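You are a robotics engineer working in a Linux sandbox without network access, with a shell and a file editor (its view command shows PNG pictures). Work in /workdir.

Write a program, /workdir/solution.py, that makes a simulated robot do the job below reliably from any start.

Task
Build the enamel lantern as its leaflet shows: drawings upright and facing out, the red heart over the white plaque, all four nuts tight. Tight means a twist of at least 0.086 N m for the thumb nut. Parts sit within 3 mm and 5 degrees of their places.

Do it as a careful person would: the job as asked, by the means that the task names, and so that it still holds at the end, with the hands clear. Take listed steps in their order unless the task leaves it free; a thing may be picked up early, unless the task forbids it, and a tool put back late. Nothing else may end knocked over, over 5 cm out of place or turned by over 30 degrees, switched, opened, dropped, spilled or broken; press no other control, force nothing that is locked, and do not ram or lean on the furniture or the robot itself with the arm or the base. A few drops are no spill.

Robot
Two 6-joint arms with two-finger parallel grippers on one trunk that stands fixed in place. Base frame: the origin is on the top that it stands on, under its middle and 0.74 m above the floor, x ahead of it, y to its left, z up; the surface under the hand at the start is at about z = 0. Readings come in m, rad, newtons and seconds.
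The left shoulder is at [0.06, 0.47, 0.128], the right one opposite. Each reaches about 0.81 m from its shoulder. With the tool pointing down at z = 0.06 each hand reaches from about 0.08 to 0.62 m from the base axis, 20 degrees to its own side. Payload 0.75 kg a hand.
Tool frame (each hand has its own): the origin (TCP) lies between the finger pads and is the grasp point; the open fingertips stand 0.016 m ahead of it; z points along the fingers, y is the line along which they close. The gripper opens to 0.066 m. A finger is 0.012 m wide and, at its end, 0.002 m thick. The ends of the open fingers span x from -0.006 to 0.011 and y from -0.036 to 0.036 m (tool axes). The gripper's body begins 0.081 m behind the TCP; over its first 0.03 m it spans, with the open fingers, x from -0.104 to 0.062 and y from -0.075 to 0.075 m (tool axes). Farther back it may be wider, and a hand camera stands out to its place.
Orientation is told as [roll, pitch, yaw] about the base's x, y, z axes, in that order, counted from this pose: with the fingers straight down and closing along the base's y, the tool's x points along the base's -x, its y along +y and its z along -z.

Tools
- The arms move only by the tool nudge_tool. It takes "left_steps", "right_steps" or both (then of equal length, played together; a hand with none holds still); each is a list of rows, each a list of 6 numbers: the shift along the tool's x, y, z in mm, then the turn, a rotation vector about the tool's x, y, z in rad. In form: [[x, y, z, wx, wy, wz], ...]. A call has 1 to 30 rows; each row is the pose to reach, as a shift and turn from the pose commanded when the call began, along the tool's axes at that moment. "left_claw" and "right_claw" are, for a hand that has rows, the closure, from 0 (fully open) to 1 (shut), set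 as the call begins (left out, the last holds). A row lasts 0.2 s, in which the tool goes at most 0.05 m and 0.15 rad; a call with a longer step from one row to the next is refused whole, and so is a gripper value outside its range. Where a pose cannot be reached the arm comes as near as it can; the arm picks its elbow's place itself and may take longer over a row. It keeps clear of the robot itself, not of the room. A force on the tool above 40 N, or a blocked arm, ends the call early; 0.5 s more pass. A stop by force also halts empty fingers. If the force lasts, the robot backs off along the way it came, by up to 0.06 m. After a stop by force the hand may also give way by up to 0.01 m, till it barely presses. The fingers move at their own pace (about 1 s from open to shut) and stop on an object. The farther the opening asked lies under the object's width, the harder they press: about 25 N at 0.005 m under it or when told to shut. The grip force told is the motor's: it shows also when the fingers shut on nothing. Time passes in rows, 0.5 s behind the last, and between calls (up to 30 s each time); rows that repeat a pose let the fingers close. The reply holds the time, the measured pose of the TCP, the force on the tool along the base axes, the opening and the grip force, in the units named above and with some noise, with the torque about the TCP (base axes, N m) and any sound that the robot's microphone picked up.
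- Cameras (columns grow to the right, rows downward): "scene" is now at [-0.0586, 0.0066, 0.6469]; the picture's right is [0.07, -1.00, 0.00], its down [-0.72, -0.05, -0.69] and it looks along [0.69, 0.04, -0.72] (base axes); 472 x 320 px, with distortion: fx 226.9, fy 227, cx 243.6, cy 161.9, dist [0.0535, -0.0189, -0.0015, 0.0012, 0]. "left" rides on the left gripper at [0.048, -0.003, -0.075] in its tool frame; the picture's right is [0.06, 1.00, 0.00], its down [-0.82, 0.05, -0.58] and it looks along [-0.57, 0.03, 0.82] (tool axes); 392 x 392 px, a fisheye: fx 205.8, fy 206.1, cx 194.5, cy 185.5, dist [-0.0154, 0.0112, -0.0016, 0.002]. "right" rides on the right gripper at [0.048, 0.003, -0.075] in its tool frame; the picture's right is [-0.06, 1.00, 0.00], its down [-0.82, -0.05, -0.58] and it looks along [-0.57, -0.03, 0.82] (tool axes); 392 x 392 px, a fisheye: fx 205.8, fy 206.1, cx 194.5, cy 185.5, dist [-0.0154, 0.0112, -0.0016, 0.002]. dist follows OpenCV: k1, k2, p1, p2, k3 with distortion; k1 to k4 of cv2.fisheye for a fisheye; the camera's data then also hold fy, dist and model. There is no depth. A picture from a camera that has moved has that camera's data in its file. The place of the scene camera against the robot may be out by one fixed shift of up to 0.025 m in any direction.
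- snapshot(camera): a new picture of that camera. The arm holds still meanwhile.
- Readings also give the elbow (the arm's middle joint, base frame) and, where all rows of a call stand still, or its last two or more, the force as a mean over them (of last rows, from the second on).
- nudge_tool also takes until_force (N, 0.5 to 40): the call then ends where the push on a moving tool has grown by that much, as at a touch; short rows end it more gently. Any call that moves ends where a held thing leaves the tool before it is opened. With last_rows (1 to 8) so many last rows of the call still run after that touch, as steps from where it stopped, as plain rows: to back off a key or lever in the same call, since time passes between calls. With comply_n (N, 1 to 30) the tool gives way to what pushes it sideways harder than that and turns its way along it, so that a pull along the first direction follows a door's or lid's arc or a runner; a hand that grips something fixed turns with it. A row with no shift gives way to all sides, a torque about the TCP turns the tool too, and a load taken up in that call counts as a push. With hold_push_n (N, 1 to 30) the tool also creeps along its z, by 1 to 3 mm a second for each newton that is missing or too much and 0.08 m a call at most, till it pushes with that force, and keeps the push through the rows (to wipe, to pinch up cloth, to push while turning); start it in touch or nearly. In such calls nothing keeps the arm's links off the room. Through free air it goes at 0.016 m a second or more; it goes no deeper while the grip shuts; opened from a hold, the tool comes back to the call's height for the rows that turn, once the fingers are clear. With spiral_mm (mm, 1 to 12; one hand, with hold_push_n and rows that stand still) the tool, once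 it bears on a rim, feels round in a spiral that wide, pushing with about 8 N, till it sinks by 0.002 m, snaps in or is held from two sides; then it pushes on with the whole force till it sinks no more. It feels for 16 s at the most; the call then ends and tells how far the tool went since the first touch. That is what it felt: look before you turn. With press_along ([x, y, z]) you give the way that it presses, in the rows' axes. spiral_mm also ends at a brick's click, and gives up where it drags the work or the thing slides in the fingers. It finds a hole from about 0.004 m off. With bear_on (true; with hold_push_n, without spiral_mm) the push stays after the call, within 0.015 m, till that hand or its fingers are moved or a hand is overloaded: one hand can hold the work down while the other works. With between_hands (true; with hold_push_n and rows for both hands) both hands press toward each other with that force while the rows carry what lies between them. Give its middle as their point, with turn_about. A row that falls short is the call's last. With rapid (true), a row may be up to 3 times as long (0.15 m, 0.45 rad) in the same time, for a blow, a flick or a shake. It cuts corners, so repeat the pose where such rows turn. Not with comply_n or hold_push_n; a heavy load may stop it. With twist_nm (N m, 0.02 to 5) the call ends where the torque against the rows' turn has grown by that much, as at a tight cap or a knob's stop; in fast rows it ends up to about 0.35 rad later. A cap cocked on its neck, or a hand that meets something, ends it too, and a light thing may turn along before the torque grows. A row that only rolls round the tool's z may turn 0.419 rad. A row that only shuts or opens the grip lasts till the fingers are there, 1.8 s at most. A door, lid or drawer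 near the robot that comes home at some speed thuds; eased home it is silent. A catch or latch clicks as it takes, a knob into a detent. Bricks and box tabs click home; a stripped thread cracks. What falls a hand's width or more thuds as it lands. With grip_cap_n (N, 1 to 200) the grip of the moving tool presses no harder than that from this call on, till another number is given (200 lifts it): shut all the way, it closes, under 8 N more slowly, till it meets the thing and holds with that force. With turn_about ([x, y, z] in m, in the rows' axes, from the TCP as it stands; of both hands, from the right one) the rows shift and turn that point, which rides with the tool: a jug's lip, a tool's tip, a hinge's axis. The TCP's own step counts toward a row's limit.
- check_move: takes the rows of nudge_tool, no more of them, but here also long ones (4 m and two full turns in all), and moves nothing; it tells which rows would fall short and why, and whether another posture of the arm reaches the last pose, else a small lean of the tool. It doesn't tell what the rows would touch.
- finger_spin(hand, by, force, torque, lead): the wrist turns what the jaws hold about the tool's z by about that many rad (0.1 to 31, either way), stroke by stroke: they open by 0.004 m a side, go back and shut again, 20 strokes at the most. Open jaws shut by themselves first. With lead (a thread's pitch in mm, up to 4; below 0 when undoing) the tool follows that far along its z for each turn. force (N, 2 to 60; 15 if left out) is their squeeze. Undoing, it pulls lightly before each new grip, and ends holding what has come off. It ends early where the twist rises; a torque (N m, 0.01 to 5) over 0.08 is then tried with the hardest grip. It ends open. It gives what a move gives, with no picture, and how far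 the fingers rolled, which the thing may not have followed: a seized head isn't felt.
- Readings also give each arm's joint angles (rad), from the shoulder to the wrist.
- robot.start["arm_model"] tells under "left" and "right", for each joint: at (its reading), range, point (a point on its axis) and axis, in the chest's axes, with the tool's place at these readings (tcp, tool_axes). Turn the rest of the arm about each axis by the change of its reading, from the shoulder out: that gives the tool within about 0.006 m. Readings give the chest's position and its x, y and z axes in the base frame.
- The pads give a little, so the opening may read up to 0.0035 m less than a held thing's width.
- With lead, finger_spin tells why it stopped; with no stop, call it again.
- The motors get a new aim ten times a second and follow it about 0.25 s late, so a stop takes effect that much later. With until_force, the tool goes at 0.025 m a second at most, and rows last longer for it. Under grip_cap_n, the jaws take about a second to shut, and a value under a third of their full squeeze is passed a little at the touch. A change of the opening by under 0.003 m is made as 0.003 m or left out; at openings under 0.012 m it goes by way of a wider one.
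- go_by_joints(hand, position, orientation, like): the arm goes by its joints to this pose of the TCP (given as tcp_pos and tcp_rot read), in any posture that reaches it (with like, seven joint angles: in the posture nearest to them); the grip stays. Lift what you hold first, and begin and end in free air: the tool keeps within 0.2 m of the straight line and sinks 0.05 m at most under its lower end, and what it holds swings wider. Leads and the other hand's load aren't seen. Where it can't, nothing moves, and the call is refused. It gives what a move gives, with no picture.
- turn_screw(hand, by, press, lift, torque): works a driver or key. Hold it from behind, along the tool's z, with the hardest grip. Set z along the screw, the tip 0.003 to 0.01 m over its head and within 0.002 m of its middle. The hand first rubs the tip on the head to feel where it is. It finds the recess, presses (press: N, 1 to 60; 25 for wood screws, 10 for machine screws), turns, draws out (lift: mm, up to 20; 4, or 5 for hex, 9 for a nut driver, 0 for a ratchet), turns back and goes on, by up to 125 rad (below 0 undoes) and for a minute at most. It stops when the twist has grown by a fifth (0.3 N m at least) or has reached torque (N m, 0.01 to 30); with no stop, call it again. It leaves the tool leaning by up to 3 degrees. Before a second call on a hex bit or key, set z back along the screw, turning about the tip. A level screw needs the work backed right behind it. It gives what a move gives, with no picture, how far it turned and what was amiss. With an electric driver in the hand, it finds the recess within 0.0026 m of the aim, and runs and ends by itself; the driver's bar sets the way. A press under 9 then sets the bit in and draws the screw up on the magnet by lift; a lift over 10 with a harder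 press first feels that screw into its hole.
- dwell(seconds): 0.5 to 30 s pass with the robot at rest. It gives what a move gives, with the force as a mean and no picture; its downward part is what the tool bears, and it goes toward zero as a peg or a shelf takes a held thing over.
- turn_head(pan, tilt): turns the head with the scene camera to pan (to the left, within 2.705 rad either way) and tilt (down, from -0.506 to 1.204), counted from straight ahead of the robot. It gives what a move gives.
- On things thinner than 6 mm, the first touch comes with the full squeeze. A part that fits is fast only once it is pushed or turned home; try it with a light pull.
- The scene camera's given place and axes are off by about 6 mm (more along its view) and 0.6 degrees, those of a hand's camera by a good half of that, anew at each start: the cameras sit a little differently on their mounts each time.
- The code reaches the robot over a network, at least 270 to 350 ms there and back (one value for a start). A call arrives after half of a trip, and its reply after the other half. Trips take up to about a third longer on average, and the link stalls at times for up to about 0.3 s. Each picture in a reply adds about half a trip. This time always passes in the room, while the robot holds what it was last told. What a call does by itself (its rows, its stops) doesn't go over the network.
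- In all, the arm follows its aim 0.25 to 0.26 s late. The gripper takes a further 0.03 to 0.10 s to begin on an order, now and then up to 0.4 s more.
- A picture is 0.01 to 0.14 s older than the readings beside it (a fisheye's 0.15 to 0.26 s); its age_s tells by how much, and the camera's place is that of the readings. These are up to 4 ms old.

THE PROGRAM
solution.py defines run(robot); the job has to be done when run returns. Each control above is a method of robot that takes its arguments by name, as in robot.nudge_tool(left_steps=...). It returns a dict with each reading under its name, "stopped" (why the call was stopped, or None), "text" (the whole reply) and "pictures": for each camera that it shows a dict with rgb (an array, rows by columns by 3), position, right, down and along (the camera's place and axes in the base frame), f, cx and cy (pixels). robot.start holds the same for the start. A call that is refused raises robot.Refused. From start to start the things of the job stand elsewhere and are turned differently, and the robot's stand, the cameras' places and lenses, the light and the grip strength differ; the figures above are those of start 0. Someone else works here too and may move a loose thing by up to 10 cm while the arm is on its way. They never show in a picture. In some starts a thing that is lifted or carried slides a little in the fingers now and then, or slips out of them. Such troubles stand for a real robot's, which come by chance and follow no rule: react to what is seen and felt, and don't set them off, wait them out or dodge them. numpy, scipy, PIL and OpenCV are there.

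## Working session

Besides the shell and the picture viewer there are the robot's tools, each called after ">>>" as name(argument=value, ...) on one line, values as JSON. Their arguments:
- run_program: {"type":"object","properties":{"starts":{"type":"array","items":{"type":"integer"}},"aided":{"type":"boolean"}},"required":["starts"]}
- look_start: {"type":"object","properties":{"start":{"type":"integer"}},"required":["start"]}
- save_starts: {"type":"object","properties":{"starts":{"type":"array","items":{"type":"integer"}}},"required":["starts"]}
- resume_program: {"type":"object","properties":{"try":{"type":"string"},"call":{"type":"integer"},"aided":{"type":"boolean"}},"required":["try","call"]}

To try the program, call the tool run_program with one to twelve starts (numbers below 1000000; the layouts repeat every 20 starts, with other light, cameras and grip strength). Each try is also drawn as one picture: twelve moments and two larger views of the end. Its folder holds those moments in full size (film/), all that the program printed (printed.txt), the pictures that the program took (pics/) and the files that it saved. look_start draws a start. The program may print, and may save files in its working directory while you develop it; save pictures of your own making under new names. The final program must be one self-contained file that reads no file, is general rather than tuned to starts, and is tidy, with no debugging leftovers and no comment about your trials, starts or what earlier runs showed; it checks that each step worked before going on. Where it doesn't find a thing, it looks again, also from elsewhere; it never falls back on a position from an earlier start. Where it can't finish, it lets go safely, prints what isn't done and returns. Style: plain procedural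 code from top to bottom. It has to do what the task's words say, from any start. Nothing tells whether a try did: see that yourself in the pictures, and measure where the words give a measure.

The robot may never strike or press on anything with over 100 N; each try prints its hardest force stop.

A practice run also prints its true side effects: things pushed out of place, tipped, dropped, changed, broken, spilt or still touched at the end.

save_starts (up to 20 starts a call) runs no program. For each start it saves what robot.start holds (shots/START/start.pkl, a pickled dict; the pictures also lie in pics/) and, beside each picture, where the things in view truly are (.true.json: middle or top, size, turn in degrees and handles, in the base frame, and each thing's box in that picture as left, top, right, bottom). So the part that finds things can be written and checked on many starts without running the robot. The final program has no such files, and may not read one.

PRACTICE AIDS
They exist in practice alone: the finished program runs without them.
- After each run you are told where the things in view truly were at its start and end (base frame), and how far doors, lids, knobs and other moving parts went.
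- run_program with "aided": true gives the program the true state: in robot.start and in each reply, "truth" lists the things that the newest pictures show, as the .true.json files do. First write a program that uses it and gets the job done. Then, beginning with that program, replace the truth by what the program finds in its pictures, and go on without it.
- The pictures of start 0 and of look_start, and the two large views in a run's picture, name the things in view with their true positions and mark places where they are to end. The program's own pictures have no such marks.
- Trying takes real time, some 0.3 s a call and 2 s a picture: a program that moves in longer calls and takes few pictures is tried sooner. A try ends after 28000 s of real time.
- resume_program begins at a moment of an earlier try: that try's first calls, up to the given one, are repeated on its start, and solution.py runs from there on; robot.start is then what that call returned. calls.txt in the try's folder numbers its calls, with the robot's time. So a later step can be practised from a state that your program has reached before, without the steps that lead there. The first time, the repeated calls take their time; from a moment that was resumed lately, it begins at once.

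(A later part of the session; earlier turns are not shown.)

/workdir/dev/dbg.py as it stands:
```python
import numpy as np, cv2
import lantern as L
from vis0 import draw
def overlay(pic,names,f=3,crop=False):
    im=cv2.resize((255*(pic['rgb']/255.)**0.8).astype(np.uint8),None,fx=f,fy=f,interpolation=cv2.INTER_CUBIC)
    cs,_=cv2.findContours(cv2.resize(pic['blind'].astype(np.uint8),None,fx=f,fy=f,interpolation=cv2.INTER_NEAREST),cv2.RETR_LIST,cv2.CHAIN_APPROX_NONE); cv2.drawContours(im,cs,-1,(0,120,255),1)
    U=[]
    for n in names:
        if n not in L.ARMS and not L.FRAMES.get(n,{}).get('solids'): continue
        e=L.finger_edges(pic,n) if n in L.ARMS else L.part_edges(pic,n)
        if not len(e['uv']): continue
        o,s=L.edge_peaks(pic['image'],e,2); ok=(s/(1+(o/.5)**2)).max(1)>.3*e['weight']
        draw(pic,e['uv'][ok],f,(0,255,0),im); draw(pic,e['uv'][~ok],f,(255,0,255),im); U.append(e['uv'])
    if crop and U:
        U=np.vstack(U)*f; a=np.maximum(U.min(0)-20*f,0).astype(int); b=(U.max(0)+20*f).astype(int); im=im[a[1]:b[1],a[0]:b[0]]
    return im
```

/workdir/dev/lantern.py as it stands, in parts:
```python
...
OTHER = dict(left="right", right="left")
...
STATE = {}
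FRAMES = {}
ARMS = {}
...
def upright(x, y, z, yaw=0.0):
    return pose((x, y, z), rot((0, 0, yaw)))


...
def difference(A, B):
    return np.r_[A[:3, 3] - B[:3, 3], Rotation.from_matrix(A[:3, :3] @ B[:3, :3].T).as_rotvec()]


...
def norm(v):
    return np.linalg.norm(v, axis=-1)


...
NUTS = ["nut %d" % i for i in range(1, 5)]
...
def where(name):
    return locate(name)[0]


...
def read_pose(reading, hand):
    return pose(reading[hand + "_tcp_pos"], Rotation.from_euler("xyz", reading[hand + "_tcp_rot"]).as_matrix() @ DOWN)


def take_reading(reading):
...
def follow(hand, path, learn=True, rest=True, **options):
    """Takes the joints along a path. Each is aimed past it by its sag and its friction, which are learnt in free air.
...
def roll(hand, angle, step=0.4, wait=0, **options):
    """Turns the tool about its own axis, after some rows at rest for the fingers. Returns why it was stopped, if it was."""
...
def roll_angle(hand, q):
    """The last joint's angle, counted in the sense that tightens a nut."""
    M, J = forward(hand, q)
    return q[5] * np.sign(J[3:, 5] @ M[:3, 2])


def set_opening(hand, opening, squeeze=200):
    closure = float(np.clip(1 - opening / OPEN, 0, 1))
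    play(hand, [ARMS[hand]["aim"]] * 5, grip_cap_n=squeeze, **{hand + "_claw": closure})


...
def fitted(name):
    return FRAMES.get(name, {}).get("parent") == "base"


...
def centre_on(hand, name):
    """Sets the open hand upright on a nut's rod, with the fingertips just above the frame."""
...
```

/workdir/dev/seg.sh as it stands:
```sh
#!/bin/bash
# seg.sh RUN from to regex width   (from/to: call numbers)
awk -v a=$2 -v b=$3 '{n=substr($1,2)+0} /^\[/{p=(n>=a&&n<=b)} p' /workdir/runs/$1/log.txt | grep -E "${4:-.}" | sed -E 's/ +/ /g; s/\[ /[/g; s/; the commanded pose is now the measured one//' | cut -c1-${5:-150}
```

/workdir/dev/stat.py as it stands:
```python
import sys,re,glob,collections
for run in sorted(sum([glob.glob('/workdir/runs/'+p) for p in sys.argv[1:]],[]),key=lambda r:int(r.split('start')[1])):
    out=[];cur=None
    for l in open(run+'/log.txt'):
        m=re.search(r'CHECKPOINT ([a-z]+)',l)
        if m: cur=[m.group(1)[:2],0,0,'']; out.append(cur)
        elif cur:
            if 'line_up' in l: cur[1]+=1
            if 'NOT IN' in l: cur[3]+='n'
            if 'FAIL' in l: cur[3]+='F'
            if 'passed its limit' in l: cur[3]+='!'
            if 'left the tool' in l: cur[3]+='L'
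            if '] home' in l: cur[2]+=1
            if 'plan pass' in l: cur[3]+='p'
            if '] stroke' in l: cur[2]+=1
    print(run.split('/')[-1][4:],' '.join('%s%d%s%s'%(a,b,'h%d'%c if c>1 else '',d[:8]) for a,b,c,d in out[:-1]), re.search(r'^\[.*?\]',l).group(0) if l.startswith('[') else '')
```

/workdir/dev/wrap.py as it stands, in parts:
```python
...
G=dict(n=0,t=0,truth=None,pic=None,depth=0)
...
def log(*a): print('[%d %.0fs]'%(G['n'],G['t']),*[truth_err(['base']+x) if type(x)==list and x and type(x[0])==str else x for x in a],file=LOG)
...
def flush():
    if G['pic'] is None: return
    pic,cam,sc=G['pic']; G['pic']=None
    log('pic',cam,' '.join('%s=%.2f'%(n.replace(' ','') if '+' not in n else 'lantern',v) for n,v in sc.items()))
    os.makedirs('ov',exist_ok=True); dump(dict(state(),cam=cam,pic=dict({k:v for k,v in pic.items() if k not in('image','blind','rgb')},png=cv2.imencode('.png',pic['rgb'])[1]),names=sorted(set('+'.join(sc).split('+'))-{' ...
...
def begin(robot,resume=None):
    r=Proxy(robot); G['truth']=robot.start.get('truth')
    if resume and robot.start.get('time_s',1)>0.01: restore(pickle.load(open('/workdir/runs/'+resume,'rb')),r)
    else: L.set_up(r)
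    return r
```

View /workdir/tmp/a.png

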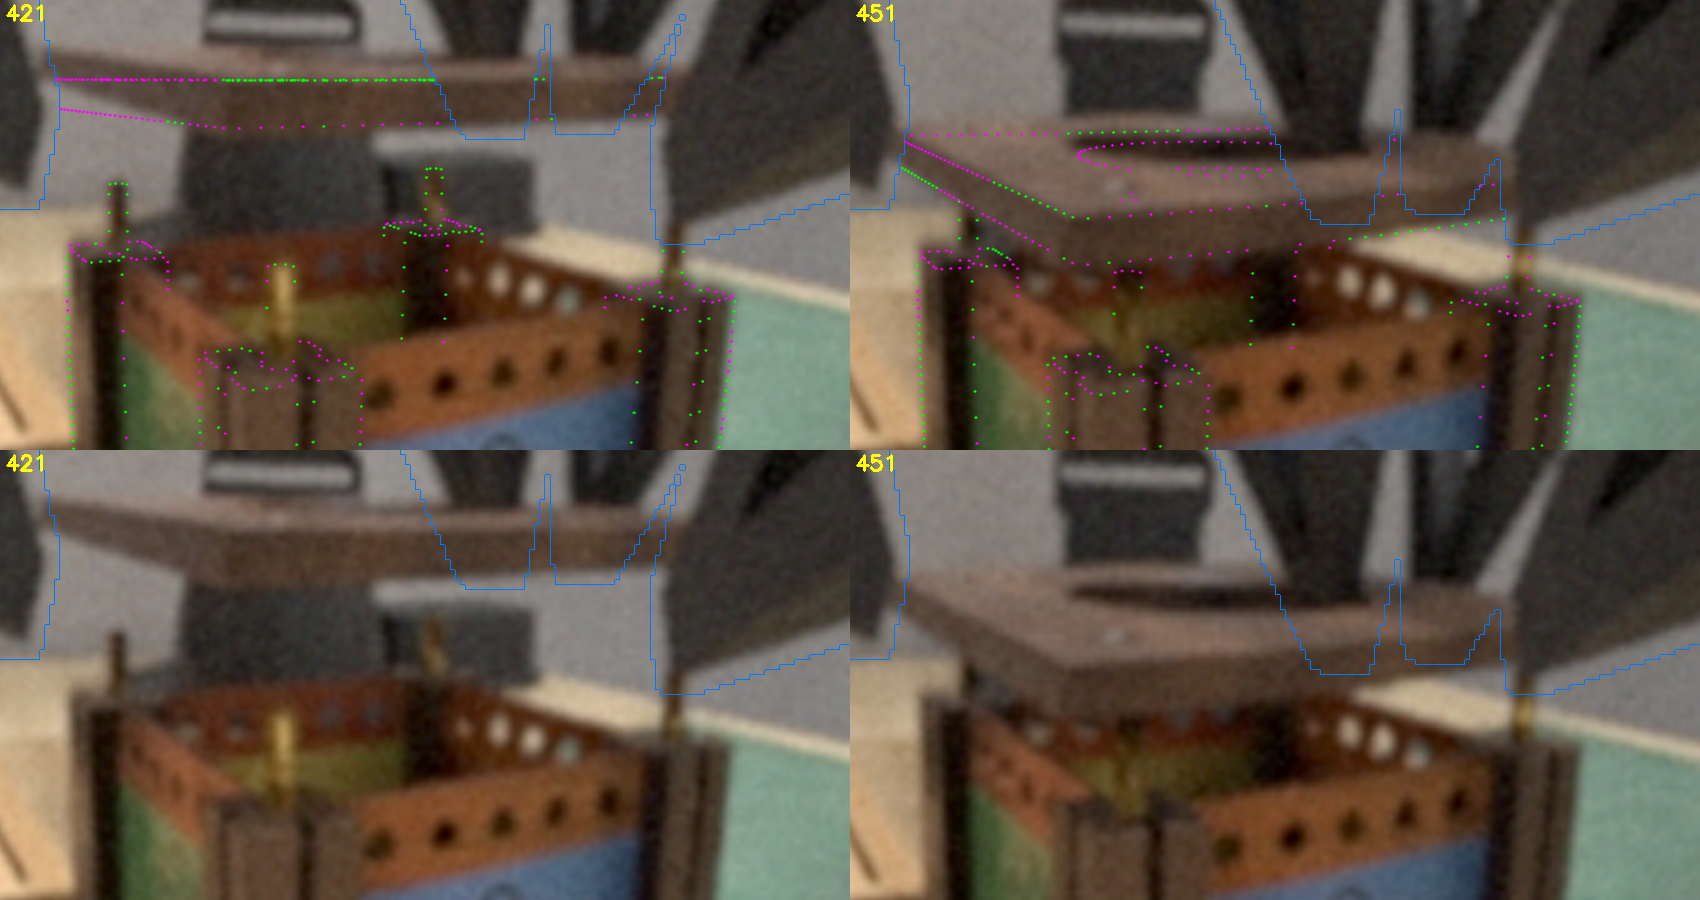

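```bash
cd /workdir/dev; python stat.py '033_*' | cut -c1-150; bash seg.sh 035_start8 680 860 'FAIL|!!|dip|seen|plan|scene|travel|NOT' 190
```

```text
start0 cu4 li4 po3 po3 po4 po3 ye3 re6 bl4 gr5 fr5 nu7h9pF nu5h10 nu75h6FFn!!!!! [1226 2739s]
start1 cu5 li4 po2 po7 po8 po8 ye5 re5FFF bl13n gr8 fr8LF nu3h9p nu5h9p nu3h11 nu6h9n do5 [1060 2443s]
start2 cu5 li4 po2 po3 po5 po4 ye5 re2 bl7 gr2 fr5 nu2h10LL nu10h9 nu115h7FFnnF!FF [1270 2675s]
start4 cu4 li6 po5 po6 po4 po4 ye2 re5 bl7h2 gr0LFFFFFFF [440 1033s]
start5 cu4 li2 po3 po5 po3 po3 ye5 re4F bl4 gr4 fr2 nu3h10 nu5h9 nu21nnFFLFFF [853 2127s]
start6 cu8p li4 po3 po3 po4 po6 ye5 re4 bl12n gr2 fr8 nu7h9pn nu2h9p nu28h9pnnnn nu7h9n do5 [1137 2586s]
start9 cu4 li3 po4 po6 po4 po6 ye8n re4F bl4 gr4 fr7 nu5h9 nu3h9 nu38h8Fp!Fnn!! [1227 3034s]
start10 cu2 li3 po6 po6 po7 po8 ye5 re2F bl4 gr5 fr5 nu10h9n nu6h9pn nu10nFLFFFFF [1298 3244s]
start12 cu4 li9 po3 po5 po6 po8 ye4 re5F bl5 gr12 fr7 nu5h9 nu5h10p nu7h9 nu20h12nnnnLL do3 [1080 2392s]
start14 cu66nnnnnFnn li7 po5 po4 po4 po4 ye6 re7 bl3 gr7 fr8 nu4h10p nu3h9p nu7h9 nu7h9Fn do4 [1196 2839s]
start16 cu3 li6 po6 po7 po3 po8 ye10n re4 bl6 gr7h3 fr11 nu9h9pFpFpn nu48h10nnnnnFnn nu3h9pFp!F nu0!FpFp!Fp [1170 2609s]
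start18 cu17nnn li2 po3 po5 po3 po4 ye5 re3 bl3 gr7 fr6 nu4h9 nu5h9 nu2h9 nu6h9 do4 [879 2098s]
[713 1546s] FAIL the frame would not enter its seat
[716 1556s] travel l 22 at [307.3 467.4 260.7] miss [-2.2 -2.3 0.6] dq [-13.4 -16.1 12.3 27.4 -8.9 -13. ] F [3.8 0.6 1.9] op 65.5
[718 1563s] !! nudge_tool stopped in row 19 (right hand): the held thing left the tool [('heard', 'thud')]
[718 1563s] FAIL the frame is no longer in the right hand
[723 1572s] travel r 3 at [308.2 -467.7 264.5] miss [-1.8 2.3 4.5] dq [2.5 -18.5 0.3 8.7 -4. -4.9] F [3.8 1.5 3.4] op 10.1
[724 1572s] pic scene lantern=0.78 frame=0.21 dome=0.77 nut1=0.95 nut2=0.93 nut3=0.87 nut4=0.90
[725 1572s] pic scene lantern=0.77 frame=0.21 dome=0.77 nut1=0.96 nut2=0.93 nut3=0.87 nut4=0.91
[727 1582s] travel l 21 at [196.7 119.8 203.9] miss [-3.3 -0.2 3.9] dq [7.3 -10.2 -0.1 1.9 1.6 8.6] F [0.9 -1.1 -0.8] op 65.5
[730 1588s] travel l 21 at [310.5 468.5 260.4] miss [0.7 -1.5 0.6] dq [-16. -2.3 0.9 27.5 -4.6 -15.8] F [3. -0.8 3.2] op 65.5
[732 1595s] travel r 21 at [199.1 -121.5 198.3] miss [-0.9 -1.5 -1.7] dq [4.3 1.1 5.1 -7. 3.5 1.1] F [-0.7 -1.2 -1.6] op 10.1
[735 1602s] travel r 21 at [309.8 -468.7 265.1] miss [-0.2 1.4 5. ] dq [-10.6 -17.7 -2. 20. -9.4 -7.1] F [3.9 0.6 1.6] op 10.1
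[736 1607s] travel l 16 at [349.5 148.2 200.8] miss [-0.4 -1.8 0.9] dq [-0.6 7.3 -13.5 9.4 10.2 1.9] F [-3.2 2.6 -3. ] op 65.5
[738 1612s] travel l 16 at [308.8 470.4 258.5] miss [-1. 0.3 -1.3] dq [-16.6 -11.6 14.8 18.6 -14.4 -18.9] F [4.1 -0.6 3.2] op 65.5
[739 1616s] travel r 15 at [350.7 -148.9 200.8] miss [0.7 1.2 0.7] dq [-1.5 4.8 -10.3 4.6 4.4 -2.6] F [-0.8 -1.6 0.2] op 10.1
[741 1621s] travel r 15 at [308.2 -467.6 263.9] miss [-1.8 2.4 3.8] dq [-3. -23.3 6.4 15.9 -12.3 -2.9] F [3.5 0.7 2.8] op 10.1
[742 1624s] travel l 11 at [300. 330.5 198. ] miss [0.1 0.4 -1.9] dq [-8. -3.6 9.5 8.8 -11.8 -8.4] F [0.1 0.1 -1.6] op 65.5
[744 1628s] travel l 11 at [307.4 469.8 257.4] miss [-2.5 -0.3 -2.5] dq [-6.6 -6.6 14.4 9.1 -3.8 -12.1] F [0.3 -0.2 -2.5] op 65.5
[745 1632s] travel r 11 at [298.1 -327.9 199.1] miss [-1.8 2.1 -0.9] dq [4.2 -8.9 10.7 8.3 -14. 6.2] F [1.7 2. -1.1] op 10.1
[747 1635s] travel r 11 at [307.5 -469.3 262.9] miss [-2.5 0.7 2.9] dq [-1.1 -12.9 0.9 5.1 3. -6. ] F [1.2 0.9 -1.2] op 10.1
[749 1642s] travel l 21 at [150.3 253.1 197.9] miss [0.2 3.2 -2.3] dq [6.5 -1.8 9.5 -15.7 1.3 3.4] F [0.1 -1.5 -1.8] op 65.5
[752 1649s] travel l 21 at [308.3 469.6 261.1] miss [-1.5 -0.5 1.4] dq [-19. -9.8 4.6 25.5 -1.7 -18.7] F [-1.7 -0.7 -3.8] op 65.5
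[754 1655s] travel r 20 at [150.5 -250.5 199.7] miss [0.5 -0.5 -0.3] dq [2.5 2.9 -1.4 -6.4 3.8 -0.7] F [1.6 3. -1.2] op 10.1
[756 1661s] travel r 20 at [308. -469. 263.1] miss [-2. 1. 3.1] dq [-5.6 -13.8 0.9 12. -0.2 -1.8] F [-0.6 0.4 -4.5] op 10.1
[757 1661s] pic scene lantern=0.77 frame=0.21 dome=0.78 nut1=0.95 nut2=0.93 nut3=0.87 nut4=0.90
[759 1669s] travel l 21 at [199.7 120.5 200.7] miss [-0.3 0.5 0.7] dq [2.4 1. -3.4 -4.1 7. 2.5] F [-1.5 1.7 -0.9] op 65.5
[762 1676s] travel l 21 at [309.7 468.9 259.4] miss [-0.1 -1.2 -0.3] dq [-17.4 -5.2 6.6 27.5 -7.3 -17.4] F [3.2 -0.2 2.5] op 65.5
[764 1682s] travel r 21 at [201.3 -120.6 197.5] miss [1.3 -0.6 -2.5] dq [-3.3 8.9 -2.6 -0.8 6.3 0.3] F [-2.1 -0.2 -0.4] op 10.1
[766 1688s] travel r 20 at [308.9 -468.7 266.7] miss [-1.1 1.4 6.6] dq [-9.9 -22. -3.9 19.2 -6.2 -11.4] F [4.3 1.5 2.7] op 10.1
[767 1693s] travel l 16 at [350.4 149.3 200. ] miss [0.5 -0.7 0.1] dq [-3.9 6.5 -9.5 9.4 7.4 -2.5] F [-3.7 2.7 -2.8] op 65.5
[769 1698s] travel l 15 at [308.4 469.2 258.7] miss [-1.5 -0.9 -1.1] dq [-10. -10.2 12.8 16.5 -9.4 -11.2] F [3.5 -0.4 3.3] op 65.5
[770 1702s] travel r 15 at [349.7 -150.2 202.8] miss [-0.3 -0.1 2.8] dq [-1.8 -6.4 -0.1 4.8 -0.5 -0.8] F [-4.7 -4.1 -3.7] op 10.1
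[772 1707s] travel r 15 at [310.4 -468.2 264.5] miss [0.4 1.9 4.5] dq [-3.8 -12.7 -4.5 14. -6.9 -5.8] F [4.1 1.7 2.8] op 10.1
[773 1710s] travel l 11 at [299.2 330.2 197.5] miss [-0.7 0.1 -2.5] dq [-3.3 -5.8 13.6 5.8 -14.8 -4.1] F [-0.6 1.4 -2.1] op 65.5
[775 1714s] travel l 11 at [307.6 469. 256.8] miss [-2.3 -1.1 -3. ] dq [-10.6 -5.7 15.6 18.1 -4.9 -8.4] F [0.4 0.1 -2. ] op 65.5
[776 1718s] travel r 11 at [300. -328.1 201.1] miss [0. 1.9 1.1] dq [1. -0.5 -4. 6.6 -1. -0.3] F [1.2 1.7 -1.5] op 10.1
[778 1722s] travel r 11 at [307.6 -470.9 265.3] miss [-2.4 -0.8 5.2] dq [-12.3 -21.7 0.4 11.2 -2.8 -14.6] F [3.4 0.5 2.6] op 10.1
[780 1728s] travel l 21 at [148.4 254.1 196.6] miss [-1.7 4.2 -3.5] dq [7.7 -6. 17.8 -10.7 -1.3 4.7] F [1.4 -2.2 -0.6] op 65.5
[783 1735s] travel l 21 at [309.9 471.4 259.8] miss [0.1 1.3 -0. ] dq [-22.6 -3.1 3.5 21.4 -4.5 -19. ] F [1.2 -1. -2. ] op 65.5
[785 1741s] travel r 20 at [151.6 -249.3 200.1] miss [1.6 0.7 0.2] dq [1.5 1. -2.3 -7.6 -3.5 0.5] F [0.1 1.4 0.5] op 10.1
[787 1747s] travel r 20 at [306.3 -467.8 263.1] miss [-3.7 2.2 3. ] dq [-3.8 -18.1 4.7 16.1 2.2 -0.7] F [0.3 1.3 -2.4] op 10.1
[788 1747s] plan frame right [383.9 -436.6 26. 0. 0. 10.8]
[788 1747s] pic scene lantern=0.77 frame=0.42 dome=0.77 nut1=0.95 nut2=0.93 nut3=0.87 nut4=0.90
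[789 1752s] travel r 9 at [382.6 -437.1 72.5] miss [-1.4 -0.4 1.5] dq [-10.3 -7.1 2.9 17.7 3.8 -11.9] F [0.3 -1.4 -0.1] op 66.1
[790 1752s] FAIL the frame is not where it was
[795 1763s] travel r 6 at [310. -469.9 258.9] miss [-0. 0.1 -1.1] dq [4.2 -2.8 6.1 -4.9 -7. 6.6] F [0. 1. -4.] op 66.1
[796 1763s] plan frame right [383.6 -436.5 26. 0. 0. 21.1]
[796 1763s] pic scene lantern=0.76 frame=0.43 dome=0.79 nut1=0.95 nut2=0.93 nut3=0.87 nut4=0.89
[797 1768s] travel r 9 at [384.8 -435. 71.6] miss [1.2 1.5 0.6] dq [6.5 3.7 -7.1 -4.4 4.8 8.6] F [0.9 -0.6 -1. ] op 66.1
[798 1768s] FAIL the frame is not where it was
[803 1779s] travel r 6 at [307.4 -470.5 260.4] miss [-2.6 -0.6 0.4] dq [-2.1 -7.8 5. 0.2 3.9 1.6] F [-0.5 1.3 -3.9] op 66.1
[804 1779s] plan frame right [384. -436.6 26. 0. 0. 7.4]
[804 1779s] pic scene lantern=0.78 frame=0.42 dome=0.78 nut1=0.95 nut2=0.93 nut3=0.87 nut4=0.90
[805 1784s] travel r 9 at [383.9 -438.3 70.2] miss [-0.1 -1.7 -0.8] dq [-4. 5.4 -3.7 -2.4 6.7 -2.6] F [-0.4 -1.3 -0.4] op 66.1
[806 1784s] FAIL the frame is not where it was
[811 1795s] travel r 6 at [308.3 -470.6 258.7] miss [-1.7 -0.6 -1.3] dq [-3.9 -8.4 11.3 2.2 -6.8 -3.8] F [0.2 0.5 -4. ] op 66.1
[812 1795s] pic scene lantern=0.77 frame=0.21 dome=0.77 nut1=0.95 nut2=0.92 nut3=0.87 nut4=0.89
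[813 1795s] pic scene lantern=0.77 frame=0.22 dome=0.77 nut1=0.96 nut2=0.93 nut3=0.86 nut4=0.90
[815 1805s] travel l 22 at [205.2 122.7 203.9] miss [5.1 2.8 3.6] dq [-1.1 -8.7 -3.2 -27.4 2.3 18.4] F [-1.4 3.2 -2.4] op 65.5
[818 1812s] travel l 21 at [310.3 475.7 260.9] miss [0.4 5.6 0.9] dq [-23. -1.4 -2. 0.3 -1.5 -20.6] F [3.8 -0.4 2.5] op 65.5
[820 1818s] travel r 21 at [200.1 -119.2 196.5] miss [0.1 0.8 -3.5] dq [8.1 8.7 0.1 -14.8 -1.5 3.1] F [1.1 1.3 1.1] op 66.1
[823 1825s] travel r 21 at [310.1 -469. 263.2] miss [0.1 1. 3.1] dq [-5.6 -11.6 -0.9 12.1 -7.6 -1.6] F [3.6 0.3 3.2] op 66.1
[824 1830s] travel l 16 at [354.4 152.4 199.3] miss [4.4 2.4 -0.8] dq [-2.9 3.1 -3. -18.4 -2.4 -4.3] F [-2.4 2.7 -1.7] op 65.5
[826 1835s] travel l 16 at [308.8 473.5 261.3] miss [-1.1 3.4 1.3] dq [-16. -6.4 0.9 2.4 0.4 -14.2] F [3.8 -1.4 3.1] op 65.5
[827 1839s] travel r 15 at [350.9 -149.7 201.9] miss [0.9 0.3 1.9] dq [-2. 3.9 -12.6 2. 8.7 -1.7] F [1.7 1.3 -0.4] op 66.1
[829 1844s] travel r 15 at [307.8 -468.8 260.8] miss [-2.2 1.2 0.7] dq [-6.2 -19.9 13.9 14.1 -14. -3. ] F [3.9 0.2 2.9] op 66.1
[830 1848s] travel l 11 at [301.6 333.1 201.1] miss [1.6 3.1 1. ] dq [-5.2 -2.5 -0.9 -10.5 1.3 -2.9] F [0.5 0.4 -0.1] op 65.5
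[832 1852s] travel l 11 at [310. 469.7 260.1] miss [0. -0.3 0.2] dq [-8.2 -7.9 6.2 11.7 -10.3 -10.2] F [1.5 0.2 -1.6] op 65.5
[833 1855s] travel r 11 at [297.5 -328.7 199.3] miss [-2.5 1.3 -0.8] dq [2.8 -7.3 9.5 8.4 -7.1 8.9] F [-0.8 0.8 -0.9] op 66.1
[835 1859s] travel r 11 at [308.6 -470. 261.5] miss [-1.4 0. 1.5] dq [-5.6 -9.9 3.1 7.3 -2.2 -12.1] F [1. 0.8 -2. ] op 66.1
[837 1866s] travel l 21 at [151.4 250.1 199.7] miss [1.3 0.2 -0.5] dq [6.6 2.6 -1.6 -14.2 -0. 7.8] F [0.2 -1.9 -0.4] op 65.5
[840 1872s] travel l 21 at [309. 470.6 259.7] miss [-0.9 0.5 -0.1] dq [-18.9 -8.8 8.3 20.6 -7.7 -17.8] F [-0.1 -2.3 -3.2] op 65.5
[842 1879s] travel r 20 at [151.2 -250.5 198.1] miss [1.2 -0.5 -1.9] dq [0.6 1.2 5.1 -7.4 -5.9 -2.5] F [0.6 0.8 -1.4] op 66.1
[844 1884s] travel r 20 at [307.5 -470.1 263.6] miss [-2.5 -0.1 3.6] dq [-7.5 -12.1 -2.2 9.2 6.3 -6.9] F [-1.2 0.3 -3. ] op 66.1
[845 1884s] plan frame right [382.4 -436.5 26. 0. 0. 48.5]
[845 1884s] pic scene lantern=0.77 frame=0.43 dome=0.77 nut1=0.95 nut2=0.92 nut3=0.87 nut4=0.90
[846 1890s] travel r 9 at [381.9 -437.1 72.6] miss [-0.5 -0.6 1.5] dq [-7.4 -6.8 2.5 10.6 0.5 -8.5] F [-1.3 -0.3 -0.7] op 66.1
[847 1890s] FAIL the frame is not where it was
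[852 1900s] travel r 6 at [308.8 -471.1 261.1] miss [-1.2 -1.1 1.1] dq [-4.4 -7.5 2.4 0.2 -0.8 -0.5] F [-0.1 1.1 -3.8] op 66.1
```

```bash
cd /workdir/dev; for s in 20 3 13 36; do echo == $s; grep -E "stroke|true |CHECKPOINT|FAIL" ../runs/035_start$s/log.txt | awk '/CHECKPOINT nut/{p=1} p' | python -c "
import sys,re
out=[]
for l in sys.stdin:
    if 'CHECKPOINT' in l: print(' '.join(out)); out=[l.split()[0]]
    elif 'FAIL' in l: out.append('FAIL')
    elif 'stroke' in l:
        m=re.search(r'stroke (\S+) (None|stopped in row (\d+)).*?(\S+)\]$',l.strip()); out.append('%.1f%s(%s)'%(float(m[1]),'' if m[2]=='None' else '*r'+m[3],m[4]))
    else:
        m=re.search(r'base\[.*?\]\(\[(.*?), (.*?), .*?\], \[.*?\], (\S+),',l)
        if m: out.append('<%s>'%m[3][:-2])
"; done
```

```text
== 20

[489 4.8(0.08) <-92> 10.2(0.07) <-92> 15.5(0.04) <-92> 20.9(0.1) <-93> 26.3(0.04) <-93> 31.7(0.08) <-93> 37.1(0.1) <-94> 37.5*r3(-0.37) <-94> <-94> 37.5*r3(-0.18)
[635 4.8(0.08) <-94> 10.2(0.06) <-95> 15.5(0.11) <-96> 20.9(0.07) <-96> 26.3(0.08) <-96> 30.9*r13(-0.07) <-97> FAIL <-108> 36.3(0.1) <-109> 37.5*r4(-0.18) <-113> <-113> 37.5*r3(-0.16)
[747 4.8(0.02) <-112> 10.2(0.06) <-112> 15.6(0.1) <-113> 20.9(0.09) <-113> 26.3(0.04) <-112> 31.7(0.07) <-112> 37.1(0.15) <-112> 37.3*r3(-0.22) <-112> <-112> 37.4*r6(-0.29)
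[857 4.8(0.08) <-112> 10.2(0.07) <-112> 15.6(0.06) <-112> 21.0(0.1) <-111> 26.3(0.07) <-111> 31.7(0.07) <-111> 37.1(0.1) <-111> 37.6*r3(-0.3) <-118> <-118> 37.6*r3(-0.1)
[957
== 3

[473 4.8(0.03) <-88> 10.2(0.06) <-88> 15.5(0.05) <-89> 20.9(0.07) <-89> 26.3(0.08) <-89> 31.7(0.07) <-89> 37.1(0.17) <-89> 37.3*r3(-0.24) <-90> <-90> 37.3*r3(-0.14)
[604 4.8(0.08) <-87> 10.2(0.12) <-87> 15.6(0.05) <-88> 21.0(0.1) <-88> 26.3(0.06) <-88> 30.4*r12(-0.09) <-89> FAIL <-96> 35.8(0.1) <-96> 37.4*r5(-0.22) <-96> <-96> 37.4*r3(-0.2)
[724 4.8(0.1) <-96> 10.2(0.1) <-96> 15.6(0.08) <-96> 20.9(0.09) <-96> 26.3(0.06) <-96> 31.7(0.07) <-95> 37.1(0.05) <-96> 37.8*r3(-0.2) <-96> <-96> 37.9*r4(-0.13)
[822 4.8(0.06) <-96> 10.2(0.09) <-96> 15.6(0.06) <-96> 20.9(0.1) <-97> 26.3(0.06) <-97> 31.7(0.2) <-97> 37.1(0.08) <-97> 37.7*r3(-0.22) <-97> <-97> 37.8*r5(-0.06)
[912
== 13

[431 FAIL 4.8(0.12) <-93> 10.2(0.16) <-92> 15.6(0.05) <-92> 21.0(0.06) <-92> 26.3(0.08) <-92> 31.7(0.05) <-92> 37.1(0.09) <-92> 37.6*r3(-0.2) <-92> <-92> 37.6*r3(-0.18)
[683 4.8(0.1) <-92> 10.2(0.04) <-93> 15.6(0.12) <-93> 20.9(0.07) <-94> 26.3(0.07) <-94> 31.7(0.06) <-94> 37.1(0.11) <-94> 37.6*r3(-0.13) <-95> <-95> 37.8*r10(-0.1)
[785 4.8(0.11) <-95> 10.2(0.12) <-95> 15.6(0.09) <-95> 20.9(0.04) <-94> 26.3(0.1) <-95> 31.7(0.14) <-95> 37.1(0.12) <-95> 37.5*r3(-0.35) <-99> <-99> 37.5*r3(-0.21)
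[889 4.8(0.08) <-100> 10.2(0.11) <-100> 15.5(0.1) <-100> 20.9(0.1) <-100> 26.3(0.08) <-100> 31.7(0.06) <-100> 37.1(0.04) <-103> 37.7*r3(-0.37) <-109> <-109> 37.7*r3(-0.3)
[982
== 36

[709 4.8(0.09) <-90> 10.2(0.11) <-91> 15.6(0.08) <-91> 20.9(0.1) <-91> 26.3(0.07) <-92> 31.7(0.1) <-92> 37.1(0.15) <-93> 37.5*r3(-0.33) <-95> <-95> 37.6*r3(-0.19)
[840 4.8(0.1) <-97> 10.2(0.11) <-97> 15.5(0.07) <-97> 20.9(0.06) <-98> 26.3(0.09) <-98> 31.7(0.09) <-98> 37.1(0.13) <-98> 37.7*r3(-0.25) <-98> <-98> 37.8*r4(-0.05)
[940 4.8(0.09) <-99> 6.0*r4(-0.11) <-100> <-100> 6.5(0.12) <-99> 11.9(0.07) <-100> 17.3(0.1) <-100> 22.7(0.1) <-101> 28.0(0.08) <-101> 33.4(0.1) <-100> 37.5*r12(-0.32) <-101> <-101> 37.5*r3(-0.16)
[1056 4.8(0.07) <-101> 10.2(0.03) <-102> 15.5(0.07) <-102> 20.9(0.06) <-102> 26.3(0.08) <-102> 31.7(0.08) <-102> 37.1(0.06) <-104> 38.0*r4(-0.34) <-104> <-104> 38.0*r3(-0.13)
[1149
```

```bash
cd /workdir/dev; bash seg.sh 035_start20 700 735 . 230; echo; bash seg.sh 035_start3 672 700 . 230
```

```text
[700 1694s] screw_down l 1 at [246.1 -41.9 119.8] miss [0. 0. 0.] dq [0.1 0.4 -0.8 -0.2 0.7 -4.9] F [1.8 -4.7 0.7] op 18.2
[703 1699s] centre [1. -0.3 1.2 -10.9 -3.6 -0. ] nut [-0. 0.1 3.5] 0.6239909837494887
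[703 1699s] true base[-0.4 1.1 -0.6]([0.293, -0.008, 0.057], [0.006, 0.109], -96.0, 0) nut3[-0.9 1.2 2.8]([0.248, -0.044, 0.112], [0.103, 0.12], 150.0, 0)
[703 1699s] pic left lantern=0.62
[705 1708s] !! nudge_tool stopped in row 13 (left hand): the torque grew by the amount asked []
[705 1708s] stroke 30.882429490877925 stopped in row 13 (left hand): the torque grew by the amount asked [-0.06, 0.11, -0.07]
[706 1710s] screw_down l 1 at [243.6 -41.6 119.8] miss [0.1 0.1 0.1] dq [-3.2 -2.9 5.3 8. -4.3 2.2] F [2.4 -3.7 -2.1] op 18.6
[708 1712s] centre [1.4 -0.1 0.8 -16.4 -15.1 0.1] nut [-0. 0.1 2.7] 0.5503426437941928
[708 1712s] true base[-0.3 0.8 -0.6]([0.291, -0.007, 0.057], [0.006, 0.109], -97.0, 0) nut3[-0.3 0.6 2.1]([0.245, -0.042, 0.111], [0.103, 0.119], -106.0, 0)
[708 1712s] pic left lantern=0.55
[710 1715s] FAIL the lantern is not where it was
[710 1715s] pic left lantern=0.06
[712 1720s] glide l 2 at [234.2 -42.7 139.7] miss [0.3 1. -0.2] dq [-4.5 -8.6 16.9 8.9 -10. 10. ] F [3.6 -9.1 2.8] op 65.9
[714 1726s] travel l 22 at [303.9 471.3 261. ] miss [-5.5 1.1 1.3] dq [-34.3 -25.1 18.4 35.9 -2.6 -27. ] F [3. -1.2 1.9] op 65.9
[716 1730s] glide r 2 at [322.7 -466.6 273.5] miss [7.3 3.3 -5. ] dq [-9.6 19.7 0.3 29.1 -22.1 -17.8] F [2.4 1.4 -0.1] op 65.9
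[717 1730s] pic scene lantern=0.78 dome=0.77 nut2=0.88 nut4=0.90
[719 1740s] travel l 28 at [237.1 -2. 157.6] miss [-1. -0.6 3.6] dq [-4.3 -6.2 -0.8 16.3 -1. -0.8] F [2.5 -5.8 1.7] op 35.8
[721 1741s] centre [1.2 0.5 -36. 10.4 -8.2 0. ] nut [-0. 0.1 2.1] 0.5896624895430662
[721 1741s] pic left lantern=0.59
[722 1746s] settle l 11 at [234.5 -0.3 120.4] miss [-3.6 0.5 -0.3] dq [0.8 -2.7 6.3 13.6 2.2 0.9] F [-0.1 0.2 -0.1] op 35.8
[723 1746s] centre [3.8 -0.7 0.5 2. -15.6 0. ] nut [-0. 0.1 2.3] 0.6121321522063734
[723 1746s] pic left lantern=0.61
[724 1750s] settle l 11 at [238.1 -0.3 120.5] miss [-0.1 0.6 -0.4] dq [-0.4 -0.3 1.8 0.6 0.7 2.6] F [-2.6 3.6 -2.2] op 35.8
[725 1750s] centre [0.2 -0.7 0.4 -3.4 -1. -0. ] nut [-0. 0.1 2.4] 0.6101712450187725
[725 1750s] true base[-0.9 1. -0.6]([0.291, 0.024, 0.057], [0.006, 0.109], -108.0, 0) nut3[-0.8 1.2 1.8]([0.239, -0.002, 0.111], [0.103, 0.119], -118.0, 0)
[725 1750s] pic left lantern=0.61
[727 1759s] stroke 36.269642822638815 None [-0.18, 0.05, 0.1]
[728 1761s] screw_down l 1 at [238.1 -0.4 120.1] miss [0.1 -0.3 -0.1] dq [0.5 0.2 -0. -1. -1.6 -4.6] F [1.6 -3.5 0.1] op 18.6
[731 1766s] centre [0.2 -0.1 0.2 -3.2 -0.3 -0. ] nut [-0. 0.1 2.1] 0.6083320159871589
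[731 1766s] true base[-0.7 1. -0.6]([0.291, 0.024, 0.057], [0.006, 0.109], -109.0, 0) nut3[-0.9 1.7 2.5]([0.239, -0.002, 0.11], [0.102, 0.119], -65.0, 0)
[731 1766s] pic left lantern=0.61
[733 1772s] !! nudge_tool stopped in row 4 (left hand): the torque grew by the amount asked []
[733 1772s] stroke 37.48827317676534 stopped in row 4 (left hand): the torque grew by the amount asked [0.07, 0.12, -0.18]
[734 1774s] screw_down l 1 at [238.2 0.4 120.6] miss [0. -0. 0.] dq [0.9 1.5 -2.5 -2.2 2.8 1.1] F [0.4 0.9 0.3] op 18.9

[672 1555s] stroke 20.954576173248604 None [0.09, 0.05, 0.1]
[673 1556s] screw_down l 1 at [248. -47.1 120.6] miss [0.1 -0.1 0. ] dq [-0.1 0.9 -1.7 0. 0.8 -0.1] F [1.8 -5.5 3.7] op 18.7
[676 1562s] centre [0.3 -1.7 0.9 -5.5 -12.1 -0. ] nut [-0.2 0.1 5.3] 0.5844450482538329
[676 1562s] true base[2.1 4.3 -0.9]([0.286, -0.01, 0.057], [0.006, 0.109], -88.0, 0) nut4[2. 5.2 3.3]([0.246, -0.053, 0.112], [0.104, 0.121], 112.0, 0)
[676 1562s] pic left lantern=0.58
[678 1571s] stroke 26.330993257553217 None [0.23, -0.01, 0.06]
[679 1573s] screw_down l 1 at [247.3 -46.3 119.2] miss [0. -0.1 -0.1] dq [-0.1 -1. 2.2 0.3 -2.4 -4.1] F [2.6 -9.4 5.7] op 18.9
[682 1578s] centre [-0.2 0.3 1.1 1.5 -5. 0. ] nut [-0.2 0.1 4.7] 0.61049231078369
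[682 1578s] true base[2.9 4.6 -0.9]([0.285, -0.01, 0.057], [0.006, 0.109], -88.0, 0) nut4[1.8 4.6 3.8]([0.246, -0.052, 0.112], [0.103, 0.12], 164.0, 0)
[682 1578s] pic left lantern=0.61
[684 1586s] !! nudge_tool stopped in row 12 (left hand): the torque grew by the amount asked []
[684 1586s] stroke 30.4281169902456 stopped in row 12 (left hand): the torque grew by the amount asked [-0.18, 0.04, -0.09]
[685 1588s] screw_down l 1 at [247.4 -45.7 119.1] miss [0. 0.1 0. ] dq [-2.3 -8.9 16.5 6.1 -13.8 0.8] F [3.6 -7.3 1. ] op 18.7
[687 1590s] centre [0.2 0.1 1.3 -2.6 -12.1 0. ] nut [-0.2 0.2 3.3] 0.43368534240987794
[687 1590s] true base[2.6 5.8 -0.9]([0.285, -0.01, 0.057], [0.006, 0.109], -89.0, 0) nut4[2.1 6.3 2.4]([0.245, -0.052, 0.111], [0.103, 0.119], -73.0, 0)
[687 1590s] pic left lantern=0.43
[689 1593s] FAIL the lantern is not where it was
[689 1593s] pic left lantern=0.06
[691 1598s] glide l 2 at [237.8 -51.4 141.9] miss [-3.1 -0.7 2. ] dq [1.2 -15.2 22.1 12.5 -16.4 9.7] F [1.8 -4.6 1. ] op 65.6
[693 1604s] travel l 22 at [304.9 471. 256.4] miss [-4.8 0.9 -3.3] dq [-31.2 -17.1 26.4 33.7 -8.2 -27.9] F [5.1 -1.1 2.8] op 65.6
[695 1608s] glide r 2 at [319.7 -477.7 277.5] miss [5.3 -3.1 -2.6] dq [-13.4 11.8 -0.9 1.9 -17.9 -1.6] F [0. 0.3 -1.1] op 66.0
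[696 1608s] pic scene lantern=0.73 dome=0.71 nut1=0.90 nut3=0.89
[698 1618s] travel l 30 at [234.6 -15. 154.7] miss [-1.1 -0.4 0.2] dq [-3.1 -6.5 10.9 13.6 -10.9 -4.8] F [0. 0.3 -0.1] op 35.7
[700 1619s] centre [2.5 1. -34.3 13.3 -10.1 0.1] nut [-0.2 0.3 3. ] 0.6187953071676339
[700 1619s] pic left lantern=0.62
```

```bash
cd /workdir/dev; grep CHECKPOINT ../runs/035_start19/log.txt | tail -7; cat > ../solution.py <<'E'
import sys; sys.path.insert(0,'/workdir/dev')
from wrap import *
from lantern import *
RESUME='035_start19/ck_nut12.pkl'
def yaws(hand,name):
    STATE['robot'].snapshot(camera=hand)
    t=G['truth']; p=where(name)[:2,3]
    n=min([x for x in t if x['name']=='thumb nut'],key=lambda x:norm(p-x['centre'][:2])); b=[x for x in t if x['name']=='lantern base'][0]
    return 'nut %s base %s rel %.1f z %s'%(n['yaw'],b['yaw'],(n['yaw']-b['yaw'])%360,n['foot_top_z'])
def run(robot):
    r=begin(robot,RESUME)
    try:
        name=[n for n in NUTS if fitted(n)][0]; hand=FRAMES[name]['hand']; other=OTHER[hand]; arm=ARMS[hand]
        def probe():
            for s in (30,0):
                rd=r.nudge_tool(**{other+'_steps':[[0,0,-30 if s else 30,0,0,0]]*4}); take_reading(rd)
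            log('OTHER',difference(read_pose(rd,other),ARMS[other]['aim'])*1000)
        def tq(): return STATE['reading'][hand+'_ft_torque'][2]
        def still():
            rd=r.nudge_tool(**{hand+'_steps':[[0]*6]*4}); take_reading(rd); return tq()
        probe(); probe()
        roll(hand,0-roll_angle(hand,arm['q'])); L.centre_on(hand,name); log('Y0',yaws(hand,name)); set_opening(hand,0)
        roll(hand,-0.9,step=0.1); log('undone',roll_angle(hand,arm['q']),still(),yaws(hand,name))
        a=0
        for k in range(26):
            rd=r.nudge_tool(**{hand+'_steps':[[0,0,0,0,0,0.025]]+[[0,0,0,0,0,0.05]]*4}); take_reading(rd); arm['aim']=arm['aim']@upright(0,0,0,0.05); a+=0.05
            log('step %.2f q %.3f tq %.3f'%(a,roll_angle(hand,arm['q']),tq()),yaws(hand,name) if k%2 or k>10 else '')
        for tw,step in ((0.06,0.4),(0.06,0.2),(0.1,0.03),(0.13,0.03),(0.16,0.03),(0.1,0.03)):
            follow(hand,[arm['q']],learn=False); set_opening(hand,0.04); roll(hand,0-roll_angle(hand,arm['q'])); L.centre_on(hand,name); set_opening(hand,0)
            roll(hand,-(1.5 if step>0.1 else 0.7),step=0.1); 
            follow(hand,[arm['q']],learn=False); set_opening(hand,0.04); set_opening(hand,0)
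            q0=roll_angle(hand,arm['q']); y=yaws(hand,name)
            s=roll(hand,2.5 if step>0.1 else 0.88,step=step,twist_nm=tw); t=tq()
            log('TRY',tw,step,'dq %.3f tq %.3f'%(roll_angle(hand,arm['q'])-q0,t),str(s)[:18],'|',y,'|',yaws(hand,name))
            probe()
    except Exception: log(traceback.format_exc())
    flush()
E
```

```text
[411 987s] CHECKPOINT frame10
[446 1069s] CHECKPOINT nut11
[565 1377s] CHECKPOINT nut12
[676 1658s] CHECKPOINT nut13
[784 1922s] CHECKPOINT nut14
[882 2163s] CHECKPOINT dome15
[935 2286s] CHECKPOINT end
```

>>> resume_program(try="035_start19", call=565, aided=true)

```text
start 19: the program ran to its end; ended at 1659 s after 151 calls; force stops 0; side effects: lantern nut is still touched; picture: runs/036_start19/film.png
truly, at the start (base frame, m): lantern base middle [0.33, -0.04, 0.057], turned -90.0 degrees; candle cup middle [0.35, 0.085, 0.011], turned 90.0 degrees; tea light middle [0.362, 0.171, 0.015], turned -172.0 degrees; grooved post middle [0.44, 0.075, 0.058], turned -90.0 degrees; grooved post middle [0.44, 0.135, 0.058], turned -90.0 degrees; grooved post middle [0.44, 0.195, 0.058], turned -90.0 degrees; grooved post middle [0.44, 0.255, 0.058], turned -90.0 degrees; red heart panel middle [0.449, -0.28, 0.045], turned -90.0 degrees; yellow star panel middle [0.383, -0.18, 0.045], turned -90.0 degrees; green leaf panel middle [0.383, -0.28, 0.045], turned -90.0 degrees; blue flower panel middle [0.449, -0.18, 0.045], turned -90.0 degrees; top frame middle [0.28, -0.225, 0.019], turned -90.0 degrees; copper dome middle [0.339, 0.317, 0.022], turned 32.0 degrees; thumb nut middle [0.265, 0.075, 0.014], turned 90.0 degrees; thumb nut middle [0.314, 0.15, 0.014], turned -29.0 degrees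; thumb nut middle [0.265, 0.195, 0.014], turned 90.0 degrees
truly, at the end (base frame, m): lantern base middle [0.298, -0.027, 0.057], turned -97.0 degrees; candle cup middle [0.298, -0.027, 0.027], turned 53.0 degrees; tea light middle [0.298, -0.026, 0.032], turned 139.0 degrees; grooved post middle [0.262, 0.018, 0.057], turned -96.0 degrees; grooved post middle [0.344, 0.009, 0.057], turned -97.0 degrees; grooved post middle [0.253, -0.063, 0.057], turned 175.0 degrees; grooved post middle [0.335, -0.073, 0.056], turned 173.0 degrees; red heart panel middle [0.258, -0.023, 0.059], turned -97.0 degrees; yellow star panel middle [0.293, -0.068, 0.059], turned -7.0 degrees; green leaf panel middle [0.339, -0.032, 0.059], turned 84.0 degrees; blue flower panel middle [0.302, 0.014, 0.059], turned 173.0 degrees; top frame middle [0.298, -0.027, 0.098], turned -97.0 degrees; copper dome middle [0.339, 0.318, 0.022], turned 32.0 degrees; thumb nut middle [0.334, -0.073, 0.11], turned -168.0 degrees; thumb nut middle [0.314, 0.151, 0.014], turned -29.0 degrees; thumb nut middle [0.265, 0.196, 0.014], turned 90.0 degrees
```

```bash
cd /workdir/dev; grep -E "OTHER|Y0|undone|step |TRY|Trace|Error" ../runs/036_start19/log.txt | cut -c1-200
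```

```text
[567 1380s] OTHER [ -0.2   1.1   0.  -13.8  -1.1  -1.1]
[569 1384s] OTHER [  0.8   1.2  -1.  -13.9   0.9  -1.1]
[576 1394s] Y0 nut -174.0 base -93.0 rel 279.0 z [0.102, 0.118]
[580 1403s] undone -0.8764741954032961 -0.06 nut -123.0 base -93.0 rel 330.0 z [0.102, 0.119]
[581 1405s] step 0.05 q -0.840 tq 0.030 
[583 1407s] step 0.10 q -0.794 tq 0.060 nut -128.0 base -93.0 rel 325.0 z [0.102, 0.119]
[584 1410s] step 0.15 q -0.742 tq 0.020 
[586 1411s] step 0.20 q -0.695 tq 0.050 nut -133.0 base -93.0 rel 320.0 z [0.102, 0.119]
[587 1414s] step 0.25 q -0.641 tq 0.080 
[589 1416s] step 0.30 q -0.599 tq 0.130 nut -138.0 base -93.0 rel 315.0 z [0.102, 0.119]
[590 1418s] step 0.35 q -0.543 tq 0.110 
[592 1420s] step 0.40 q -0.495 tq 0.100 nut -144.0 base -93.0 rel 309.0 z [0.102, 0.118]
[593 1422s] step 0.45 q -0.442 tq 0.060 
[595 1424s] step 0.50 q -0.394 tq 0.120 nut -149.0 base -93.0 rel 304.0 z [0.102, 0.118]
[596 1427s] step 0.55 q -0.350 tq 0.110 
[598 1428s] step 0.60 q -0.300 tq 0.160 nut -154.0 base -93.0 rel 299.0 z [0.102, 0.118]
[600 1431s] step 0.65 q -0.246 tq 0.150 nut -157.0 base -93.0 rel 296.0 z [0.102, 0.118]
[602 1433s] step 0.70 q -0.195 tq 0.170 nut -159.0 base -94.0 rel 295.0 z [0.102, 0.118]
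[604 1436s] step 0.75 q -0.147 tq 0.150 nut -162.0 base -94.0 rel 292.0 z [0.102, 0.118]
[606 1438s] step 0.80 q -0.091 tq 0.150 nut -164.0 base -94.0 rel 290.0 z [0.102, 0.118]
[608 1441s] step 0.85 q -0.045 tq 0.230 nut -166.0 base -94.0 rel 288.0 z [0.102, 0.118]
[610 1443s] step 0.90 q 0.005 tq 0.200 nut -169.0 base -94.0 rel 285.0 z [0.102, 0.118]
[612 1445s] step 0.95 q 0.054 tq 0.240 nut -171.0 base -94.0 rel 283.0 z [0.102, 0.118]
[614 1448s] step 1.00 q 0.096 tq 0.280 nut -173.0 base -94.0 rel 281.0 z [0.102, 0.118]
[616 1450s] step 1.05 q 0.150 tq 0.250 nut -175.0 base -94.0 rel 279.0 z [0.102, 0.118]
[618 1453s] step 1.10 q 0.193 tq 0.270 nut -177.0 base -94.0 rel 277.0 z [0.102, 0.118]
[620 1455s] step 1.15 q 0.249 tq 0.310 nut -179.0 base -94.0 rel 275.0 z [0.102, 0.118]
[622 1457s] step 1.20 q 0.296 tq 0.310 nut 179.0 base -94.0 rel 273.0 z [0.102, 0.118]
[624 1460s] step 1.25 q 0.351 tq 0.240 nut 179.0 base -94.0 rel 273.0 z [0.102, 0.118]
[626 1462s] step 1.30 q 0.403 tq 0.280 nut 178.0 base -94.0 rel 272.0 z [0.102, 0.118]
[638 1484s] TRY 0.06 0.4 dq 0.917 tq -0.230 stopped in row 4 ( | nut -116.0 base -94.0 rel 338.0 z [0.102, 0.119] | nut -166.0 base -94.0 rel 288.0 z [0.102, 0.118]
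[640 1488s] OTHER [  0.3   1.   -0.3 -12.8  -1.1  -1.1]
[654 1515s] TRY 0.06 0.2 dq 1.533 tq -0.230 stopped in row 9 ( | nut -80.0 base -94.0 rel 14.0 z [0.102, 0.119] | nut -169.0 base -95.0 rel 286.0 z [0.102, 0.118]
[656 1519s] OTHER [ -1.1   0.9   0.3 -13.8  -1.1  -1.1]
[668 1546s] TRY 0.1 0.03 dq 0.643 tq -0.040 stopped in row 23  | nut -129.0 base -95.0 rel 326.0 z [0.102, 0.119] | nut -166.0 base -96.0 rel 290.0 z [0.102, 0.118]
[670 1550s] OTHER [ -0.4   0.6  -0.1 -12.8  -1.1  -1.1]
[684 1583s] TRY 0.13 0.03 dq 0.793 tq -0.230 stopped in row 29  | nut -127.0 base -96.0 rel 329.0 z [0.102, 0.119] | nut -173.0 base -96.0 rel 283.0 z [0.102, 0.118]
[686 1587s] OTHER [  0.1   0.1  -0.9 -12.8  -1.1  -1.1]
[698 1616s] TRY 0.16 0.03 dq 0.823 tq -0.030 stopped in row 29  | nut -133.0 base -96.0 rel 323.0 z [0.102, 0.119] | nut -175.0 base -96.0 rel 281.0 z [0.102, 0.118]
[700 1620s] OTHER [  0.5   0.6  -2.5 -13.8  -1.1  -1.1]
[714 1654s] TRY 0.1 0.03 dq 0.659 tq -0.070 stopped in row 24  | nut -135.0 base -97.0 rel 322.0 z [0.102, 0.119] | nut -168.0 base -97.0 rel 289.0 z [0.102, 0.118]
[716 1658s] OTHER [  0.1   1.2  -1.7 -13.9   0.8   0.9]
```

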